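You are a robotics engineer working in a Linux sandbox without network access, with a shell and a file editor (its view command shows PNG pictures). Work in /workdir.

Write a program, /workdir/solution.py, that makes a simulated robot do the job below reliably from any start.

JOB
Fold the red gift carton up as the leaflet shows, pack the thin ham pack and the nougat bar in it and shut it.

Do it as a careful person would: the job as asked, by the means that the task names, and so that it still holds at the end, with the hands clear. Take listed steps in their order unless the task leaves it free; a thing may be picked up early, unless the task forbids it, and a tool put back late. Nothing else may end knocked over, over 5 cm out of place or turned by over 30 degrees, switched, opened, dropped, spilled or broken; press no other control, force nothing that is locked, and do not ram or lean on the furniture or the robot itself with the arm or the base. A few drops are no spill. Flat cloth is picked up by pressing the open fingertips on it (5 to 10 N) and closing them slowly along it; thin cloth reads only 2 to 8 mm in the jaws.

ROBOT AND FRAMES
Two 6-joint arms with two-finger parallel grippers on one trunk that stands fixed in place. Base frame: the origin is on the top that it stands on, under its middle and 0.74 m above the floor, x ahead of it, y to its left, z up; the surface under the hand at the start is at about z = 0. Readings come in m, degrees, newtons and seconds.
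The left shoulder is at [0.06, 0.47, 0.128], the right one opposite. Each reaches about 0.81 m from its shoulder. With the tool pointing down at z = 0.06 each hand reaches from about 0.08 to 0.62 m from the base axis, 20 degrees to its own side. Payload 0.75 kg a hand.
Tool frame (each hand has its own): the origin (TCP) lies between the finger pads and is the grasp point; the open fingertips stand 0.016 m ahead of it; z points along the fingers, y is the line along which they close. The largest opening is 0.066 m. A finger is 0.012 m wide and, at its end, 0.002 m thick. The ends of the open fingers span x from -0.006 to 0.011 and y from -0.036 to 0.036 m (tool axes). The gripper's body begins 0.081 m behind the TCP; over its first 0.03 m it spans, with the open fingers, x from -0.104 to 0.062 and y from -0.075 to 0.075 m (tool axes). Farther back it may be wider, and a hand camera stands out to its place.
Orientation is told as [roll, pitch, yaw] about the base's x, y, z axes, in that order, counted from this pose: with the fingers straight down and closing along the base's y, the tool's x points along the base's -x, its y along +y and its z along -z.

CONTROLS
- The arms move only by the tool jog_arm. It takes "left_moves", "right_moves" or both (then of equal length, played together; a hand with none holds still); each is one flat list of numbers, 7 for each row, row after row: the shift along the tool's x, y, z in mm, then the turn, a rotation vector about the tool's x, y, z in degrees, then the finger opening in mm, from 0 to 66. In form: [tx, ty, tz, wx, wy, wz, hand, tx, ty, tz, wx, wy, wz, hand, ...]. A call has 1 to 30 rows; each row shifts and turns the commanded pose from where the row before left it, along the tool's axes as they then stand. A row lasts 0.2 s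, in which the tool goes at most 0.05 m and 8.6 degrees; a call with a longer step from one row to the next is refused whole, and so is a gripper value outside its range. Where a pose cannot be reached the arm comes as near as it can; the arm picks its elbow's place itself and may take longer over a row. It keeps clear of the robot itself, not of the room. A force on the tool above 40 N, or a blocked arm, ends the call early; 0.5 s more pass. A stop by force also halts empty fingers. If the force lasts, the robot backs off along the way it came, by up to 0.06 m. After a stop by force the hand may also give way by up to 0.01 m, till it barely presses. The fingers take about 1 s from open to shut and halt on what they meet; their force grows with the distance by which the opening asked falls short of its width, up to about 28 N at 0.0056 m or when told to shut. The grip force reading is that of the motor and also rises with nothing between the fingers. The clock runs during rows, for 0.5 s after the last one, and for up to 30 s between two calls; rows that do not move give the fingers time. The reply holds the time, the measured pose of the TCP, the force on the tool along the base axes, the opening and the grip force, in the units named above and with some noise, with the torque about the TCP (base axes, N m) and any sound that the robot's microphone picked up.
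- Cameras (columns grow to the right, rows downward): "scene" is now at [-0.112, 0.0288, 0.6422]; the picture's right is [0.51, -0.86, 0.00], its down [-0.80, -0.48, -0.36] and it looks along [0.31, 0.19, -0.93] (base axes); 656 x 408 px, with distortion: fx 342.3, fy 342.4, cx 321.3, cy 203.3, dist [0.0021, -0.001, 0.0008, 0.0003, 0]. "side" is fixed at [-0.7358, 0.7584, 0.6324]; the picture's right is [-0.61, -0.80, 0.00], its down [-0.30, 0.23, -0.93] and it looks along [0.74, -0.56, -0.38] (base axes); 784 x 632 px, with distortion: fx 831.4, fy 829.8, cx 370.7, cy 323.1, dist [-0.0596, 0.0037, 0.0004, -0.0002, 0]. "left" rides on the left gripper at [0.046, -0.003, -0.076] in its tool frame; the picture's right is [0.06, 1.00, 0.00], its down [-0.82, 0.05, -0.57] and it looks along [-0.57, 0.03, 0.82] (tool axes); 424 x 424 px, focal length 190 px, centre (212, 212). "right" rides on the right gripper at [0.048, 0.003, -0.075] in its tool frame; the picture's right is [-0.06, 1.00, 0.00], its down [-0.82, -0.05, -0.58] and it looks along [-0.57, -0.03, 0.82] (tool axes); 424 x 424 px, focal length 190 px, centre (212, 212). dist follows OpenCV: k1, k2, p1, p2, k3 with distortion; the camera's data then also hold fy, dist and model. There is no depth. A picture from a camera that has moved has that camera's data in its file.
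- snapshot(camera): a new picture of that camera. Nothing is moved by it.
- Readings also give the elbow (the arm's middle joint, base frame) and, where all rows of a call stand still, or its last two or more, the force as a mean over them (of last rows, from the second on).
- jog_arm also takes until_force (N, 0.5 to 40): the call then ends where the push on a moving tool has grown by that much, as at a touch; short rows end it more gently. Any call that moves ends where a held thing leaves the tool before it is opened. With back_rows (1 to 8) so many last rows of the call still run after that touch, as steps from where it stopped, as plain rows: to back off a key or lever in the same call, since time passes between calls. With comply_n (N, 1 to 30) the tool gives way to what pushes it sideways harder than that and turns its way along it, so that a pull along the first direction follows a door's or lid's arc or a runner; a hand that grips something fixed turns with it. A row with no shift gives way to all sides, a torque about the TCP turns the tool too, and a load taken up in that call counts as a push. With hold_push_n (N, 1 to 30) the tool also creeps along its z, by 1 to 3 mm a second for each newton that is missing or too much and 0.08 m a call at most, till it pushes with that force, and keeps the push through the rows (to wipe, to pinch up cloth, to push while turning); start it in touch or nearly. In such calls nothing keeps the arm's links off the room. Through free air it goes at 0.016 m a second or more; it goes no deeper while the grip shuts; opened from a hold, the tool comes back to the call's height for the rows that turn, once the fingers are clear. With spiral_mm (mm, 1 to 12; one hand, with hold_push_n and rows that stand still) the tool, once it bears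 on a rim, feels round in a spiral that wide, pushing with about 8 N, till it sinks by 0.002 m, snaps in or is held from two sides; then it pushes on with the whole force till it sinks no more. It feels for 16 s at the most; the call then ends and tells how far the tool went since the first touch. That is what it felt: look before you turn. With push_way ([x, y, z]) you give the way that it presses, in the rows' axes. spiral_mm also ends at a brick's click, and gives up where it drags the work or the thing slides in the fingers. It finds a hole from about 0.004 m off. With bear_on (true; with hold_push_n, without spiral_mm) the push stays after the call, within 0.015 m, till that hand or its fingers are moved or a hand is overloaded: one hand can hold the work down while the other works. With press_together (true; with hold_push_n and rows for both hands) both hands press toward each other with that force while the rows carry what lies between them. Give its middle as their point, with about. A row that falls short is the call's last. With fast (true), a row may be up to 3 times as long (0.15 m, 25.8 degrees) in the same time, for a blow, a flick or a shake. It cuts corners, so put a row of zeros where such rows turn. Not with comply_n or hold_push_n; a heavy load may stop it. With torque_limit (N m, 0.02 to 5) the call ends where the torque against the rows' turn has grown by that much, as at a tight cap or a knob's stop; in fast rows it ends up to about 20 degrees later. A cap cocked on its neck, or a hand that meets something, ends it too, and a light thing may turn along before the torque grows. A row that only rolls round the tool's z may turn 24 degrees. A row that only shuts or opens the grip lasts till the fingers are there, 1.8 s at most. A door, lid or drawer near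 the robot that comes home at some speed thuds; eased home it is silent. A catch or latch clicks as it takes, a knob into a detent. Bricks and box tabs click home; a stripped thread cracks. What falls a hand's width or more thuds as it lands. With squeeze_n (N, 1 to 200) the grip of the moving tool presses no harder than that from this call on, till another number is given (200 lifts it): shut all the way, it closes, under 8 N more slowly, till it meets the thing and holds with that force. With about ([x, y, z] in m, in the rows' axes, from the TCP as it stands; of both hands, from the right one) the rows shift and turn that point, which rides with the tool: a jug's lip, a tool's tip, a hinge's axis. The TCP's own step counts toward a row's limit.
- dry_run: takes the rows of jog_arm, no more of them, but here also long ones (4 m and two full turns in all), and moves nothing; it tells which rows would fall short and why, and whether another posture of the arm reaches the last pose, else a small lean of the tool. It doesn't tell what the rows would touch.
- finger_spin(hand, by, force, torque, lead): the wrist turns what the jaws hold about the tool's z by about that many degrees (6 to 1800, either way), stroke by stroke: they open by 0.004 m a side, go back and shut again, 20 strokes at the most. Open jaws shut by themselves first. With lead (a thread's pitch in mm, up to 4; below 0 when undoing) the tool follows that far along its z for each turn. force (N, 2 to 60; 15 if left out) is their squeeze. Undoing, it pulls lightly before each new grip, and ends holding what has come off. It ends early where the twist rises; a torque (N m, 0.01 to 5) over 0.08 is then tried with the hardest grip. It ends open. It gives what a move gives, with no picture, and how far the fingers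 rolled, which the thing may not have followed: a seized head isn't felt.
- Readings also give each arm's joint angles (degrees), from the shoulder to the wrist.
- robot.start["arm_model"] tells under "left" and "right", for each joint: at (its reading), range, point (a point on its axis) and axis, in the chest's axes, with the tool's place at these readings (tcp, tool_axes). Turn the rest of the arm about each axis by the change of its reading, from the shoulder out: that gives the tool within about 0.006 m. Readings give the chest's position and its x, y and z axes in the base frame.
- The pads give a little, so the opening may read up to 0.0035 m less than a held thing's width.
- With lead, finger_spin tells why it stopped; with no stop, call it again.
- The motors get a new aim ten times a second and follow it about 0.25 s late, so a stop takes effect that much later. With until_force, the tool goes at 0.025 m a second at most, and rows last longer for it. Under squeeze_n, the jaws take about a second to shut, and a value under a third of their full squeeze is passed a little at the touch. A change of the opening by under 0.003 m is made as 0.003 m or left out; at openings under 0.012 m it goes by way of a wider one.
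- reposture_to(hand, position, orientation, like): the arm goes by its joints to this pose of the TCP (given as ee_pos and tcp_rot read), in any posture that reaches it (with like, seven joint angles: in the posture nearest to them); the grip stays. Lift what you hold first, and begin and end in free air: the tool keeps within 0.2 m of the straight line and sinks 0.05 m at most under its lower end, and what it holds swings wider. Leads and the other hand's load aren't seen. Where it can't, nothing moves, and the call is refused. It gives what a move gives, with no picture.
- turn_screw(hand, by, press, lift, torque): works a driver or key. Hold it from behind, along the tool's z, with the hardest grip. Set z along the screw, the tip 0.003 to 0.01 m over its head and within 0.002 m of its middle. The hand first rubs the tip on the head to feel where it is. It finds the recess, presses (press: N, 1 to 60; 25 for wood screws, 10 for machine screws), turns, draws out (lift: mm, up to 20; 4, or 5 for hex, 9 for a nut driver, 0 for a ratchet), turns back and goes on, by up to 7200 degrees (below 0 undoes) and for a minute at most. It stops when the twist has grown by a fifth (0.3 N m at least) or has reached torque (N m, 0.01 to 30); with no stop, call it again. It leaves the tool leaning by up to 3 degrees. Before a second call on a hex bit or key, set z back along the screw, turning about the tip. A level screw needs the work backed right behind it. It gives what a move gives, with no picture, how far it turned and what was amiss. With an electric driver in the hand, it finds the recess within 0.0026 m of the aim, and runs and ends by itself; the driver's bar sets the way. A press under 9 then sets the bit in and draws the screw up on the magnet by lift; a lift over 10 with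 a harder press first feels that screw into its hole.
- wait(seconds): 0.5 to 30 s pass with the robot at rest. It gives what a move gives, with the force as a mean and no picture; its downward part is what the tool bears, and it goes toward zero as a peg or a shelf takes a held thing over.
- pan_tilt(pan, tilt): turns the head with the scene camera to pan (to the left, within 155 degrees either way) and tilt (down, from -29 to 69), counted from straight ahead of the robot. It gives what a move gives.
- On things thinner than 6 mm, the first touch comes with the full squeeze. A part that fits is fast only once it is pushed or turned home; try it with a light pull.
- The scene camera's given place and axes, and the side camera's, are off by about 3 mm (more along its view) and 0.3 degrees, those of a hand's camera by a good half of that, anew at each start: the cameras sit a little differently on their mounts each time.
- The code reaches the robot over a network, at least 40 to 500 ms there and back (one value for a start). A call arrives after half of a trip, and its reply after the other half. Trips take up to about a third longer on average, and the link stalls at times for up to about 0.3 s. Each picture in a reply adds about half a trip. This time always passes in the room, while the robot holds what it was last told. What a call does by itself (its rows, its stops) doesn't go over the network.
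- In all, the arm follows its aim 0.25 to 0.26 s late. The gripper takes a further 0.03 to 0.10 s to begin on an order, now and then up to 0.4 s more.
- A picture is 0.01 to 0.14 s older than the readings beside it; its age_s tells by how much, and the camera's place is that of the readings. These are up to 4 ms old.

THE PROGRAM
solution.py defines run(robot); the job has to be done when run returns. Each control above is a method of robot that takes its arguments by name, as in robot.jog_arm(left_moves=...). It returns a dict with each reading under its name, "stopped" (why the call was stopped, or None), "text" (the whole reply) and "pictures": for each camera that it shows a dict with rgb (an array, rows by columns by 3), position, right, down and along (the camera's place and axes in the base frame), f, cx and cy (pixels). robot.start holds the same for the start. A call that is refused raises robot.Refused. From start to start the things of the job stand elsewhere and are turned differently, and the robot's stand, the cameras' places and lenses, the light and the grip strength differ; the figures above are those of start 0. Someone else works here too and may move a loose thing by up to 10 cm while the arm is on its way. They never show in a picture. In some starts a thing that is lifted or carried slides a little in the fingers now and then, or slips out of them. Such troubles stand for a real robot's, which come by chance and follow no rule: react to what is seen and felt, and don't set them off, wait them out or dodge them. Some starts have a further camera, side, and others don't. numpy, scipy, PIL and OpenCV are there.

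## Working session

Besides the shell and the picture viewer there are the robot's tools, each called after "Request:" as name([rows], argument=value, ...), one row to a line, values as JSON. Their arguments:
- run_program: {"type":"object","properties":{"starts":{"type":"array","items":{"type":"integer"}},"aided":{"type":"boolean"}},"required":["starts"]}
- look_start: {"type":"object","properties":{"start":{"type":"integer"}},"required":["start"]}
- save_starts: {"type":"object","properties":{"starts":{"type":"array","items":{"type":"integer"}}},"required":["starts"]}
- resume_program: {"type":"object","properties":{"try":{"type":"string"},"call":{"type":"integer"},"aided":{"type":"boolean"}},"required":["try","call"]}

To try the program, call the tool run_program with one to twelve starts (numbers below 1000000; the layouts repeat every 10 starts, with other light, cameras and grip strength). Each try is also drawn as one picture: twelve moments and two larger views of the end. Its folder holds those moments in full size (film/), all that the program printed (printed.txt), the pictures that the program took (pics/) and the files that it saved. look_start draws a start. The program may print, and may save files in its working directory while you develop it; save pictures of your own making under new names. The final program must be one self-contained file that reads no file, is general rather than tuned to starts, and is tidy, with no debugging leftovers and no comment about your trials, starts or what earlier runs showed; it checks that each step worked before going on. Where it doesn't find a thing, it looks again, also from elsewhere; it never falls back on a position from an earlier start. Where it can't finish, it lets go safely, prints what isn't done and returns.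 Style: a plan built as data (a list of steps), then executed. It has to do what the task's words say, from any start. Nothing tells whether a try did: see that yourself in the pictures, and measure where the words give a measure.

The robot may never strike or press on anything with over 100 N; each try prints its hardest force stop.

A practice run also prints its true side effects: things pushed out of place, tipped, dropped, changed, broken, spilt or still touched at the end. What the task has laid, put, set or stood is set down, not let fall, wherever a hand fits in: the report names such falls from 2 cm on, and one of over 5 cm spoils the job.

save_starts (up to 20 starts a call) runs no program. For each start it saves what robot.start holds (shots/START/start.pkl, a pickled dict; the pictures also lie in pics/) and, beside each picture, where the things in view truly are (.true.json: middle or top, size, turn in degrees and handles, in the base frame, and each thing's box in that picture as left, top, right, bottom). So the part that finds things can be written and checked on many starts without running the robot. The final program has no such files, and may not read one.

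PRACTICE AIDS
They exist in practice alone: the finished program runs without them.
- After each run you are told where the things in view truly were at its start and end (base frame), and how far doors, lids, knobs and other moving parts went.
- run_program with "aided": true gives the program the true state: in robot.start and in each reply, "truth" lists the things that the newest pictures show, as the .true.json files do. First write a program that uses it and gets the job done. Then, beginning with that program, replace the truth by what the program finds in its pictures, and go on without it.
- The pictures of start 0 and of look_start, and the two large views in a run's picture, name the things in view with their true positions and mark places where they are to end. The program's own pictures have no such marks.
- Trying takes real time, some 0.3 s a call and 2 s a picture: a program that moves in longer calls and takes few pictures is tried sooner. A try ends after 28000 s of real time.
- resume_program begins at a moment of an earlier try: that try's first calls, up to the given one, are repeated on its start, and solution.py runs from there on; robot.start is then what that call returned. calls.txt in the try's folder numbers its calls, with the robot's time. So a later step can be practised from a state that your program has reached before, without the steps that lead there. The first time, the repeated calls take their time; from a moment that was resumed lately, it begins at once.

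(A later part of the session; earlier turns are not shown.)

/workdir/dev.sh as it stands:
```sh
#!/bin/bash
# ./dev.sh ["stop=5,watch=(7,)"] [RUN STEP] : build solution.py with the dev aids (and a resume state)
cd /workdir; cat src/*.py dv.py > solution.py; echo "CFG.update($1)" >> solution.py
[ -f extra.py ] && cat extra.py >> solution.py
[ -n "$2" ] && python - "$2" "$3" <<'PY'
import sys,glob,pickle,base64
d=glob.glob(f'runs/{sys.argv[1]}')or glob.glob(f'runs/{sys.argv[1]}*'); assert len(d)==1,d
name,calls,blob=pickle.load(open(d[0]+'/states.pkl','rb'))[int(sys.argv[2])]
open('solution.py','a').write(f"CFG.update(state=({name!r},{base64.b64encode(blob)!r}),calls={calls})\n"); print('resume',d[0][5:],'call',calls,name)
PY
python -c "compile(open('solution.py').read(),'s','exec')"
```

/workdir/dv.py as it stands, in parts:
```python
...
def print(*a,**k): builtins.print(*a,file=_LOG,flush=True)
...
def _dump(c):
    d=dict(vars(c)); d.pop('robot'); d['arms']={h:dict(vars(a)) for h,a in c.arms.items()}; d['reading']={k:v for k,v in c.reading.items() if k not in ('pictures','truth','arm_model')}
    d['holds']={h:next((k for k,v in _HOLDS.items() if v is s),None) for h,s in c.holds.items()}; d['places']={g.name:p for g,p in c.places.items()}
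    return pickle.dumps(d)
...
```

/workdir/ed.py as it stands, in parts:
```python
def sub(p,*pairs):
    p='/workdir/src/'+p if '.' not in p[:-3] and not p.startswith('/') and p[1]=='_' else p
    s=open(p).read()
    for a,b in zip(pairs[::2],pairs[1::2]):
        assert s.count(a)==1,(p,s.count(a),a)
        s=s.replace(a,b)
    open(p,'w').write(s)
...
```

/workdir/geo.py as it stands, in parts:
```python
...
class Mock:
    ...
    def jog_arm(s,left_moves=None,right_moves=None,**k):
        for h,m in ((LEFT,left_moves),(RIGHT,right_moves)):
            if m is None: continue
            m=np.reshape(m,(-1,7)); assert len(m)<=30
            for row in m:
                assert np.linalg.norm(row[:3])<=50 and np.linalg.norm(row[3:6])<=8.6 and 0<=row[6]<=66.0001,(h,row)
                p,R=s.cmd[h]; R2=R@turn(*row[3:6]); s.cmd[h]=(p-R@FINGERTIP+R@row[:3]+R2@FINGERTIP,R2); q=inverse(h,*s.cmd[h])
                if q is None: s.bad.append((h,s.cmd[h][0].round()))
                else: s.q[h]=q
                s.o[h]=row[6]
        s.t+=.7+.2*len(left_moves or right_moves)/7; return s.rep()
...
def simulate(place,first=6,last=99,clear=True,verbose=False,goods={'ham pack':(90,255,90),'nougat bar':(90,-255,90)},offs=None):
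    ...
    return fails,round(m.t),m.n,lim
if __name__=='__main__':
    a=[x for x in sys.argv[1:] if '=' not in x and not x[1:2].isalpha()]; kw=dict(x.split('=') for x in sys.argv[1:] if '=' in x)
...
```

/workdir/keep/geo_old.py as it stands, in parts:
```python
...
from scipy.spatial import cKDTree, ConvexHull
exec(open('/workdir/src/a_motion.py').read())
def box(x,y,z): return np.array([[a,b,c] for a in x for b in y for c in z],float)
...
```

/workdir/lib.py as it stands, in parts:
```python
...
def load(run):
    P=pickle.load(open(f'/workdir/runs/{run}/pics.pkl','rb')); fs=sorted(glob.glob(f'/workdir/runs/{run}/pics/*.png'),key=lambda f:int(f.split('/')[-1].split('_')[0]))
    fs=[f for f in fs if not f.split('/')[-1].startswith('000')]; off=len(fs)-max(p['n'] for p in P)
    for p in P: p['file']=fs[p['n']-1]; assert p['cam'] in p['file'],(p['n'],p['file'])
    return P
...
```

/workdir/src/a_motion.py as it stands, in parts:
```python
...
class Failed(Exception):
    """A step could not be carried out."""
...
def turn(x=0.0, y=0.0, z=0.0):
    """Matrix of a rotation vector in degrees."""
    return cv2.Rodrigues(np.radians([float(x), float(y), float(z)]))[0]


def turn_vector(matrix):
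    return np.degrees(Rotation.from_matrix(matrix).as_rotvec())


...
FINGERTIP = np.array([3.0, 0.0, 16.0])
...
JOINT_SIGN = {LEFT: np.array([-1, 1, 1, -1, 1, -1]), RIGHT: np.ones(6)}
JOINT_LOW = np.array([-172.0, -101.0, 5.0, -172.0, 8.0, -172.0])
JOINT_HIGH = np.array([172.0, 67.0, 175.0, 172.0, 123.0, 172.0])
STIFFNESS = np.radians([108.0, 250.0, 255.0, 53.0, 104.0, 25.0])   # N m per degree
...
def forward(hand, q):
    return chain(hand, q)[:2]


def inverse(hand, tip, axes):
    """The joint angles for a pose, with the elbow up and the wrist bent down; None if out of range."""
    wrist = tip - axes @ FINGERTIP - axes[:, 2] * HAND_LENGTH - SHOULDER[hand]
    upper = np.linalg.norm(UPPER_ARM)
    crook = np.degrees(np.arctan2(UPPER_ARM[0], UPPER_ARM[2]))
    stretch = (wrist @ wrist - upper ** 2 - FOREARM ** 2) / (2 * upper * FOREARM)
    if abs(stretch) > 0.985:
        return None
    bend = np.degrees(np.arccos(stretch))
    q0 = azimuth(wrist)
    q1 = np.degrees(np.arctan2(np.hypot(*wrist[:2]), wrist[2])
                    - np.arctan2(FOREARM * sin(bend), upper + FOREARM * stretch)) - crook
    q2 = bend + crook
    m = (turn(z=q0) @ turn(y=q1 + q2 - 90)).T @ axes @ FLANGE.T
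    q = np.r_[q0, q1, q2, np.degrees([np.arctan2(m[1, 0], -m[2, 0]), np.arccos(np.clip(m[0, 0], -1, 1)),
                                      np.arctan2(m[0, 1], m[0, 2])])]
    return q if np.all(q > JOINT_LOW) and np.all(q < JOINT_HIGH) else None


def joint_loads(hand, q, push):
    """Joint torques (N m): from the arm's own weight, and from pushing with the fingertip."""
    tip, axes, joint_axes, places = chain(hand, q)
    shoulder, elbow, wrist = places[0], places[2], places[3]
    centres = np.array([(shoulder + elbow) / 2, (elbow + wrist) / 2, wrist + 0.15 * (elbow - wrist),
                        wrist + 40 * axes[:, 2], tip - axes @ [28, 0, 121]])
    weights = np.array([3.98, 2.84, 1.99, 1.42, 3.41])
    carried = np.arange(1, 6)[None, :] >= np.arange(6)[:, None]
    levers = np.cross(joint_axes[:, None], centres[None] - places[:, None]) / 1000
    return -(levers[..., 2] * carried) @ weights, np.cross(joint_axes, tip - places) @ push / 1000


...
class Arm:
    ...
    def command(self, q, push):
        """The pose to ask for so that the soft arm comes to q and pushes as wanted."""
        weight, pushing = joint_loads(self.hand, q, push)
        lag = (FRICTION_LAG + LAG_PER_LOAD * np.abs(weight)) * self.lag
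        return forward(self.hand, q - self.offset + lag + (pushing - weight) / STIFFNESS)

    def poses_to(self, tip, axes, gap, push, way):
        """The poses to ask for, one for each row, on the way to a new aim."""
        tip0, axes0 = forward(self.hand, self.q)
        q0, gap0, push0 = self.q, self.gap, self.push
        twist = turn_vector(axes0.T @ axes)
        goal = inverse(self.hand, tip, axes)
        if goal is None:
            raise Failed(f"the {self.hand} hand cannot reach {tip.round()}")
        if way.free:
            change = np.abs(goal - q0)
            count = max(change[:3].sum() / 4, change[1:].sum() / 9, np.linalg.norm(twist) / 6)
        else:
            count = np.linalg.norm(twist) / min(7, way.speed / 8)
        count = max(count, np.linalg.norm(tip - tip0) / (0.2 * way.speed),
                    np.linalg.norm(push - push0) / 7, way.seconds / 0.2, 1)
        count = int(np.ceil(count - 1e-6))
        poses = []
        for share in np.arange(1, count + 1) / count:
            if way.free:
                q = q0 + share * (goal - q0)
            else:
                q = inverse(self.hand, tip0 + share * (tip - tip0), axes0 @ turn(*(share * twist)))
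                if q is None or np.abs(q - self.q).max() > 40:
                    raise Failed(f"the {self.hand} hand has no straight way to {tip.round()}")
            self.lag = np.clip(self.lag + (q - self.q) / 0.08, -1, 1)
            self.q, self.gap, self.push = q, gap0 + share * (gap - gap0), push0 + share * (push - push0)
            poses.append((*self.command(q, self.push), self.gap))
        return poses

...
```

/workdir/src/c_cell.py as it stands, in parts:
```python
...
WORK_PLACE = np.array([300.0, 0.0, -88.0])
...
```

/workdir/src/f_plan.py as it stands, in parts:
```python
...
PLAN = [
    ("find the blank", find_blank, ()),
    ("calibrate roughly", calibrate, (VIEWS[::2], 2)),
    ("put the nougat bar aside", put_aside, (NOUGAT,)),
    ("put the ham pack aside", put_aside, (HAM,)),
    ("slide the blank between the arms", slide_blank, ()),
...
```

```bash
cd /workdir; cat > /tmp/reach.py <<'E'
import sys; A=sys.argv[1:]; sys.argv=['x']
exec(open('/workdir/geo.py').read().split("if __name__")[0])
slide_blank=lambda *a:None
W0=WORK_PLACE.copy()
why={}
for yaw in map(int,A):
    row=[]
    for x,y in ((300,0),(270,0),(330,0),(300,-35),(300,35),(275,-25),(325,25),(275,25),(325,-25)):
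        WORK_PLACE[:2]=x,y
        f,t,n,lim=simulate(np.array([x,y,yaw],float),clear=False)
        row.append(','.join(str([p[0] for p in PLAN].index(a[0])) for a in f) or '.')
        for a in f: why.setdefault((a[0],str(a[1])),[]).append((x,y,yaw))
    print(yaw,*[r.ljust(10) for r in row],flush=True)
for k,v in why.items(): print(k,len(v),v[0])
E
python /tmp/reach.py -100 -96 -92 -88 > /tmp/r1.txt & python /tmp/reach.py -84 -80 -76 -72 > /tmp/r2.txt; wait; cat /tmp/r1.txt /tmp/r2.txt
```

```text
-100 8,13       8,10       8,13       8,13       8          8          8,13       8,10       7,8,13    
-96 8          8          13         8,13       8          8          .          8          13        
-92 .          8          .          .          .          .          .          .          13        
-88 .          .          .          .          .          .          .          .          .         
('raise the back wall', "['raise_back_wall:148', 'move:128']") 16 (300, 0, -100)
('lean the lid back', "['bend_lid:268', 'move:128']") 9 (300, 0, -100)
('fold the right front ear in', "['fold_ear:166', 'move:128']") 1 (270, 0, -100)
('fold the right front ear in', 'cmd unreachable') 1 (275, 25, -100)
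('raise the front wall', "['raise_front_wall:118', 'hold:48']") 1 (325, -25, -100)
The right hand didn't get clear: the right hand cannot reach [462. -20. 154.].
-84 .          .          .          .          .          .          23         .          .         
-80 .          15         23         .          23         15         23         .          .         
-76 15         15         23         15         15,23      15         8,20,23    15         23        
-72 15,23      8,12,15,23 8,15,20,23 13,14,15,17,18,23 8,15,20,23 8,12,13,14,15,17,18,20,23 8,15,20,23 15,23      15,23     
('shut the lid', "['shut_lid:363', 'move:128']") 1 (325, 25, -84)
('fold the left front ear in', "['fold_ear:166', 'move:128']") 16 (270, 0, -80)
('shut the lid', "['shut_lid:362', 'move:128']") 13 (330, 0, -80)
('fold the left front ear in', 'cmd unreachable') 1 (275, -25, -80)
('raise the back wall', "['raise_back_wall:141', 'move:128']") 4 (325, 25, -76)
('fold the tuck flap', 'cmd unreachable') 1 (325, 25, -76)
('raise the back wall', "['raise_back_wall:147', 'hold:56']") 2 (270, 0, -72)
('close the right end', "['close_end:206', 'hold:48']") 2 (270, 0, -72)
('shut the lid', "['shut_lid:361', 'hold:48']") 1 (270, 0, -72)
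('fold the tuck flap', "['bend_lid:267', 'move:128']") 4 (330, 0, -72)
('lean the lid back', "['bend_lid:265', 'hold:45']") 1 (300, -35, -72)
('fold the left back ear in', "['fold_ear:172', 'rest:39']") 2 (300, -35, -72)
('close the left end', "['close_end:233', 'rest:39']") 2 (300, -35, -72)
('fold the left wing', "['fold_wing:295', 'rest:39']") 2 (300, -35, -72)
('shut the lid', "['shut_lid:360', 'rest:39']") 2 (300, -35, -72)
('lean the lid back', "['bend_lid:271', 'rest:39']") 1 (275, -25, -72)
```

```bash
cd /workdir; cat ed.py; python - <<'E'
from ed import *
sub('a_motion.py','''def joint_loads(hand, q, push):''','''def nearest(hand, tip, axes, near, stride=180):
    """Joint angles within `stride` of `near` for a pose; at the arm's limits the tool's axes give a little."""
    def misses(q):
        reached, reached_axes = forward(hand, q)
        return np.r_[reached - tip, turn_vector(axes.T @ reached_axes) / 5]

    q = inverse(hand, tip, axes)
    if q is None or np.abs(q - near).max() > stride:
        low, high = np.maximum(JOINT_LOW, near - stride), np.minimum(JOINT_HIGH, near + stride)
        result = least_squares(misses, np.clip(near, low + 0.1, high - 0.1), bounds=(low, high), xtol=1e-3)
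        if np.linalg.norm(result.fun) > 5:
            raise Failed(f"the {hand} hand cannot reach {tip.round()}")
        q = result.x
    return q


def joint_loads(hand, q, push):''',
'''        twist = turn_vector(axes0.T @ axes)
        goal = inverse(self.hand, tip, axes)
        if goal is None:
            raise Failed(f"the {self.hand} hand cannot reach {tip.round()}")
        if way.free:
            change''','''        twist = turn_vector(axes0.T @ axes)
        if way.free:
            goal = nearest(self.hand, tip, axes, q0, 360)
            change''',
'''                q = inverse(self.hand, tip0 + share * (tip - tip0), axes0 @ turn(*(share * twist)))
                if q is None or np.abs(q - self.q).max() > 40:
                    raise Failed(f"the {self.hand} hand has no straight way to {tip.round()}")
''','''                q = nearest(self.hand, tip0 + share * (tip - tip0), axes0 @ turn(*(share * twist)), self.q, 40)
''','near, stride=180):','near, stride):')
E
cat > /tmp/lim.py <<'E'
import sys; A=sys.argv[1:]; sys.argv=['x']
exec(open('/workdir/geo.py').read().split("if __name__")[0])
slide_blank=lambda *a:None
_n=nearest; LOG={}
def nearest(hand,tip,axes,near,stride):
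    q=_n(hand,tip,axes,near,stride); p,R=forward(hand,q); d=np.linalg.norm(turn_vector(axes.T@R))
    if d>.3:
        f=sys._getframe(1)
        while not f.f_code.co_filename.endswith(('fold.py','table.py','cell.py')): f=f.f_back
        k=f'{f.f_code.co_name}:{f.f_lineno}{hand[0]}'
        if d>LOG.get(k,(0,))[0]: LOG[k]=(round(d,1),round(np.linalg.norm(p-tip),1),*q.round().astype(int).tolist())
    return q
for yaw in map(int,A):
    for x,y in ((300,0),(275,-25),(325,25),(275,25),(325,-25)):
        WORK_PLACE[:2]=x,y; LOG.clear()
        f,t,n,lim=simulate(np.array([x,y,yaw],float),clear=False)
        print(x,y,yaw,[(a[0],a[1]) for a in f],{k:tuple(map(float,v)) for k,v in LOG.items() if v[0]>3},flush=True)
E
python /tmp/lim.py -102 -96 > /tmp/r1.txt & python /tmp/lim.py -78 -72 > /tmp/r2.txt; wait; cat /tmp/r1.txt /tmp/r2.txt | sed 's/\.0//g'
```

```text
def sub(p,*pairs):
    p='/workdir/src/'+p if '.' not in p[:-3] and not p.startswith('/') and p[1]=='_' else p
    s=open(p).read()
    for a,b in zip(pairs[::2],pairs[1::2]):
        assert s.count(a)==1,(p,s.count(a),a)
        s=s.replace(a,b)
    open(p,'w').write(s)
def between(p,a,b,new):
    p='/workdir/src/'+p if p[1]=='_' else p
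    s=open(p).read(); i=s.index(a); j=s.index(b,i) if b else len(s); open(p,'w').write(s[:i]+new+s[j:])
300 0 -102 [('raise the back wall', 'cmd unreachable'), ('lean the lid back', 'cmd unreachable')] {'raise_back_wall:148r': (4.2, 0, 69, 6, 136, 150, 22, -172)}
275 -25 -102 [('raise the back wall', 'cmd unreachable'), ('fold the right front ear in', 'cmd unreachable'), ('lean the lid back', 'cmd unreachable')] {'raise_back_wall:148r': (5.9, 0, 72, 1, 142, 152, 22, -172)}
325 25 -102 [('raise the back wall', 'cmd unreachable'), ('lean the lid back', 'cmd unreachable')] {'bend_lid:268l': (3.3, 0, -35, 64, 11, -49, 108, 40)}
275 25 -102 [('raise the back wall', 'cmd unreachable'), ('fold the right front ear in', 'cmd unreachable')] {'raise_back_wall:148r': (6.1, 0, 74, 8, 132, 154, 19, -172)}
325 -25 -102 [('raise the front wall', 'cmd unreachable'), ('raise the back wall', 'cmd unreachable'), ('lean the lid back', 'cmd unreachable')] {'bend_lid:268l': (11.2, 0.1, -38, 64, 12, -49, 98, 38), 'bend_lid:270l': (3.2, 0, -40, 62, 11, -43, 101, 42)}
300 0 -96 [('raise the back wall', 'cmd unreachable')] {}
275 -25 -96 [('raise the back wall', 'cmd unreachable')] {}
325 25 -96 [] {}
275 25 -96 [('raise the back wall', 'cmd unreachable')] {}
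325 -25 -96 [('lean the lid back', 'cmd unreachable')] {'bend_lid:268l': (5, 0.1, -38, 62, 15, -49, 99, 36)}
300 0 -78 [] {}
275 -25 -78 [('fold the left front ear in', 'cmd unreachable')] {}
325 25 -78 [('shut the lid', 'cmd unreachable')] {'shut_lid:362r': (5.6, 0.1, 34, 60, 11, 48, 101, -44), 'shut_lid:363r': (6.4, 0.1, 46, 67, 12, 45, 115, -32), 'shut_lid:364r': (5, 0.1, 47, 66, 12, 47, 119, -29)}
275 25 -78 [('fold the left front ear in', 'cmd unreachable')] {}
325 -25 -78 [] {}
300 0 -72 [('fold the left front ear in', 'cmd unreachable'), ('shut the lid', 'cmd unreachable')] {'fold_ear:166l': (3.2, 0, -71, 9, 145, -171, 27, 172), 'shut_lid:362r': (3.7, 0, 34, 60, 11, 49, 107, -48)}
275 -25 -72 [('raise the back wall', 'cmd unreachable'), ('fold the right back ear in', 'cmd unreachable'), ('close the right end', 'cmd unreachable'), ('lean the lid back', 'cmd unreachable'), ('fold the left back ear in', 'cmd unreachable'), ('fold the left front ear in', 'cmd unreachable'), ('close the left end', 'cmd unreachable'), ('fold the left wing', 'cmd unreachable'), ('shut the lid', 'cmd unreachable')] {'hold:56l': (5.8, 0, -62, 14, 124, -70, 8, 77), 'rest:39l': (7.5, 0.1, -75, -25, 154, 133, 8, -135), 'fold_ear:166l': (3.3, 0, -72, 13, 137, 172, 24, -172), 'fold_ear:168l': (3.9, 0.1, -72, 17, 134, 172, 30, -172), 'fold_ear:171l': (4.1, 0, -74, 10, 147, 171, 36, -172)}
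325 25 -72 [('fold the left front ear in', 'cmd unreachable'), ('fold the tuck flap', 'cmd unreachable'), ('shut the lid', 'cmd unreachable')] {'raise_back_wall:141r': (5.9, 0.1, 33, 67, 31, 61, 67, -9), 'shut_lid:362r': (12.7, 0.1, 34, 61, 11, 49, 97, -48), 'shut_lid:363r': (11, 0.1, 46, 66, 12, 44, 115, -37), 'shut_lid:364r': (9.5, 0.1, 47, 66, 11, 46, 119, -33)}
275 25 -72 [('fold the left front ear in', 'cmd unreachable'), ('shut the lid', 'cmd unreachable')] {'fold_ear:166l': (5.3, 0, -70, 7, 147, 172, 28, -172), 'fold_ear:168l': (5.8, 0, -71, 12, 143, 172, 35, -171), 'fold_ear:171l': (7.5, 0.3, -71, 2, 154, 172, 31, -171)}
325 -25 -72 [('fold the left front ear in', 'cmd unreachable'), ('shut the lid', 'cmd unreachable')] {'shut_lid:362r': (5.8, 0.1, 31, 60, 12, 49, 107, -50)}
```

```bash
cd /workdir; python - <<'E'
import pickle
s=pickle.load(open('shots/0/start.pkl','rb'))
print([j['range'] for j in s['arm_model']['right']['joints']] if 'joints' in s['arm_model']['right'] else s['arm_model']['right'])
from ed import *
sub('a_motion.py','[-172.0, -101.0, 5.0, -172.0, 8.0, -172.0]','[-172.0, -101.0, 22.0, -172.0, 8.0, -172.0]','if abs(stretch) > 0.985:','if abs(stretch) > 1:')
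s=open('geo.py').read()
s=s.replace("s.cmd[h]=(p-R@FINGERTIP+R@row[:3]+R2@FINGERTIP,R2); q=inverse(h,*s.cmd[h])","s.cmd[h]=(p-R@FINGERTIP+R@row[:3]+R2@FINGERTIP,R2); W=np.array([7,4,8,7,4,7]); JOINT_LOW[:]-=W; JOINT_HIGH[:]+=W; q=inverse(h,*s.cmd[h]); JOINT_LOW[:]+=W; JOINT_HIGH[:]-=W")
open('geo.py','w').write(s)
E
python /tmp/lim.py -102 -96 > /tmp/r1.txt & python /tmp/lim.py -78 -72 > /tmp/r2.txt; wait; cat /tmp/r1.txt /tmp/r2.txt | sed 's/\.0//g' | cut -c1-260
```

```text
{'at': [53.15, 23.27, 0.0, 54.33, -0.01, 103.64, 52.76], 'range': [[-175.0, 175.0], [-104.0, 70.0], [0.0, 0.0], [2.0, 178.0], [-175.0, 175.0], [-105.0, 126.0], [-175.0, 175.0]], 'point': [[0.06, -0.47, -0.048], [0.06, -0.47, 0.0], [0.06, -0.47, 0.0], [0.1639, -0.3314, 0.2521], [0.281, -0.1751, 0.295], [0.3396, -0.0969, 0.3165], [0.3383, -0.0987, 0.2118]], 'axis': [[0.0, 0.0, 1.0], [-0.8002, 0.5997, 0.0], [0.0, 0.0, 0.0], [-0.8002, 0.5997, 0.0], [0.5857, 0.7816, 0.2148], [-0.8002, 0.5997, -0.0002], [-0.0128, -0.0175, -0.9998]], 'slides': [False, False, False, False, False, False, False], 'tcp': [0.3371, -0.1004, 0.1168], 'tool_axes': [[-0.9999, -0.0059, 0.0121], [-0.0061, 0.9998, -0.0174], [-0.012, -0.0175, -0.9998]]}
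300 0 -102 [] {'raise_back_wall:148r': (4.2, 0, 69, 6, 136, 150, 22, -172)}
275 -25 -102 [] {'raise_back_wall:148r': (5.9, 0, 72, 1, 142, 152, 22, -172)}
325 25 -102 [] {'bend_lid:268l': (4.1, 0, -35, 58, 22, -48, 104, 44)}
275 25 -102 [] {'raise_back_wall:148r': (6.1, 0, 74, 8, 132, 154, 19, -172)}
325 -25 -102 [] {'hold:48l': (3.2, 0, -48, 59, 23, -33, 110, 45), 'bend_lid:268l': (11.9, 0.2, -38, 59, 22, -48, 94, 42), 'bend_lid:270l': (4, 0.1, -40, 57, 22, -43, 96, 46)}
300 0 -96 [] {}
275 -25 -96 [] {}
325 25 -96 [] {}
275 25 -96 [] {}
325 -25 -96 [] {'bend_lid:268l': (5.7, 0.1, -38, 58, 22, -47, 96, 38)}
300 0 -78 [] {}
275 -25 -78 [] {}
325 25 -78 [] {'shut_lid:362r': (6.3, 0.1, 34, 55, 22, 48, 96, -48), 'shut_lid:363r': (7.2, 0.1, 46, 62, 22, 44, 111, -36), 'shut_lid:364r': (5.9, 0, 47, 61, 22, 45, 114, -33)}
275 25 -78 [] {}
325 -25 -78 [] {}
300 0 -72 [] {'fold_ear:166l': (11.4, 0.1, -69, -6, 145, -112, 8, 114), 'shut_lid:362r': (4.4, 0.1, 34, 55, 22, 48, 102, -52)}
275 -25 -72 [] {'hold:56l': (6.1, 0.1, -62, 14, 123, -63, 8, 71), 'hold:48l': (14, 0.1, -66, -8, 137, -67, 8, 71), 'rest:39l': (7.7, 0.1, -74, -25, 155, 139, 8, -141), 'fold_ear:166l': (3.3, 0, -72, 13, 137, 172, 24, -172), 'fold_ear:168l': (3.9, 0.1, -72, 17,
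325 25 -72 [] {'raise_back_wall:141r': (5.9, 0.1, 33, 67, 31, 61, 67, -9), 'bend_lid:267r': (4.2, 0, 39, 48, 25, 38, 97, -55), 'shut_lid:362r': (13.4, 0.1, 34, 55, 22, 48, 93, -52), 'shut_lid:363r': (11.7, 0.1, 46, 61, 22, 42, 111, -40), 'shut_lid:364r': (10.3
275 25 -72 [] {'fold_ear:166l': (5.3, 0, -70, 7, 147, 172, 28, -172), 'fold_ear:168l': (5.8, 0, -71, 12, 143, 172, 35, -171), 'fold_ear:171l': (7.5, 0.3, -71, 2, 154, 172, 31, -171)}
325 -25 -72 [] {'shut_lid:362r': (6.5, 0.1, 30, 55, 22, 48, 103, -54)}
```

```bash
cd /workdir; python - <<'E'
from ed import *
sub('a_motion.py','''        return forward(self.hand, q - self.offset + lag + (pushing - weight) / STIFFNESS)''','''        asked = q - self.offset + lag + (pushing - weight) / STIFFNESS
        return forward(self.hand, np.clip(asked, JOINT_LOW - 2, JOINT_HIGH + 2))''')
E
python geo.py -q; ./dev.sh "hands=1"
```

```text
([], 639, 198, array([87.3, 20.2, 23.9, 45.1, 10.4, 11.1]))
```

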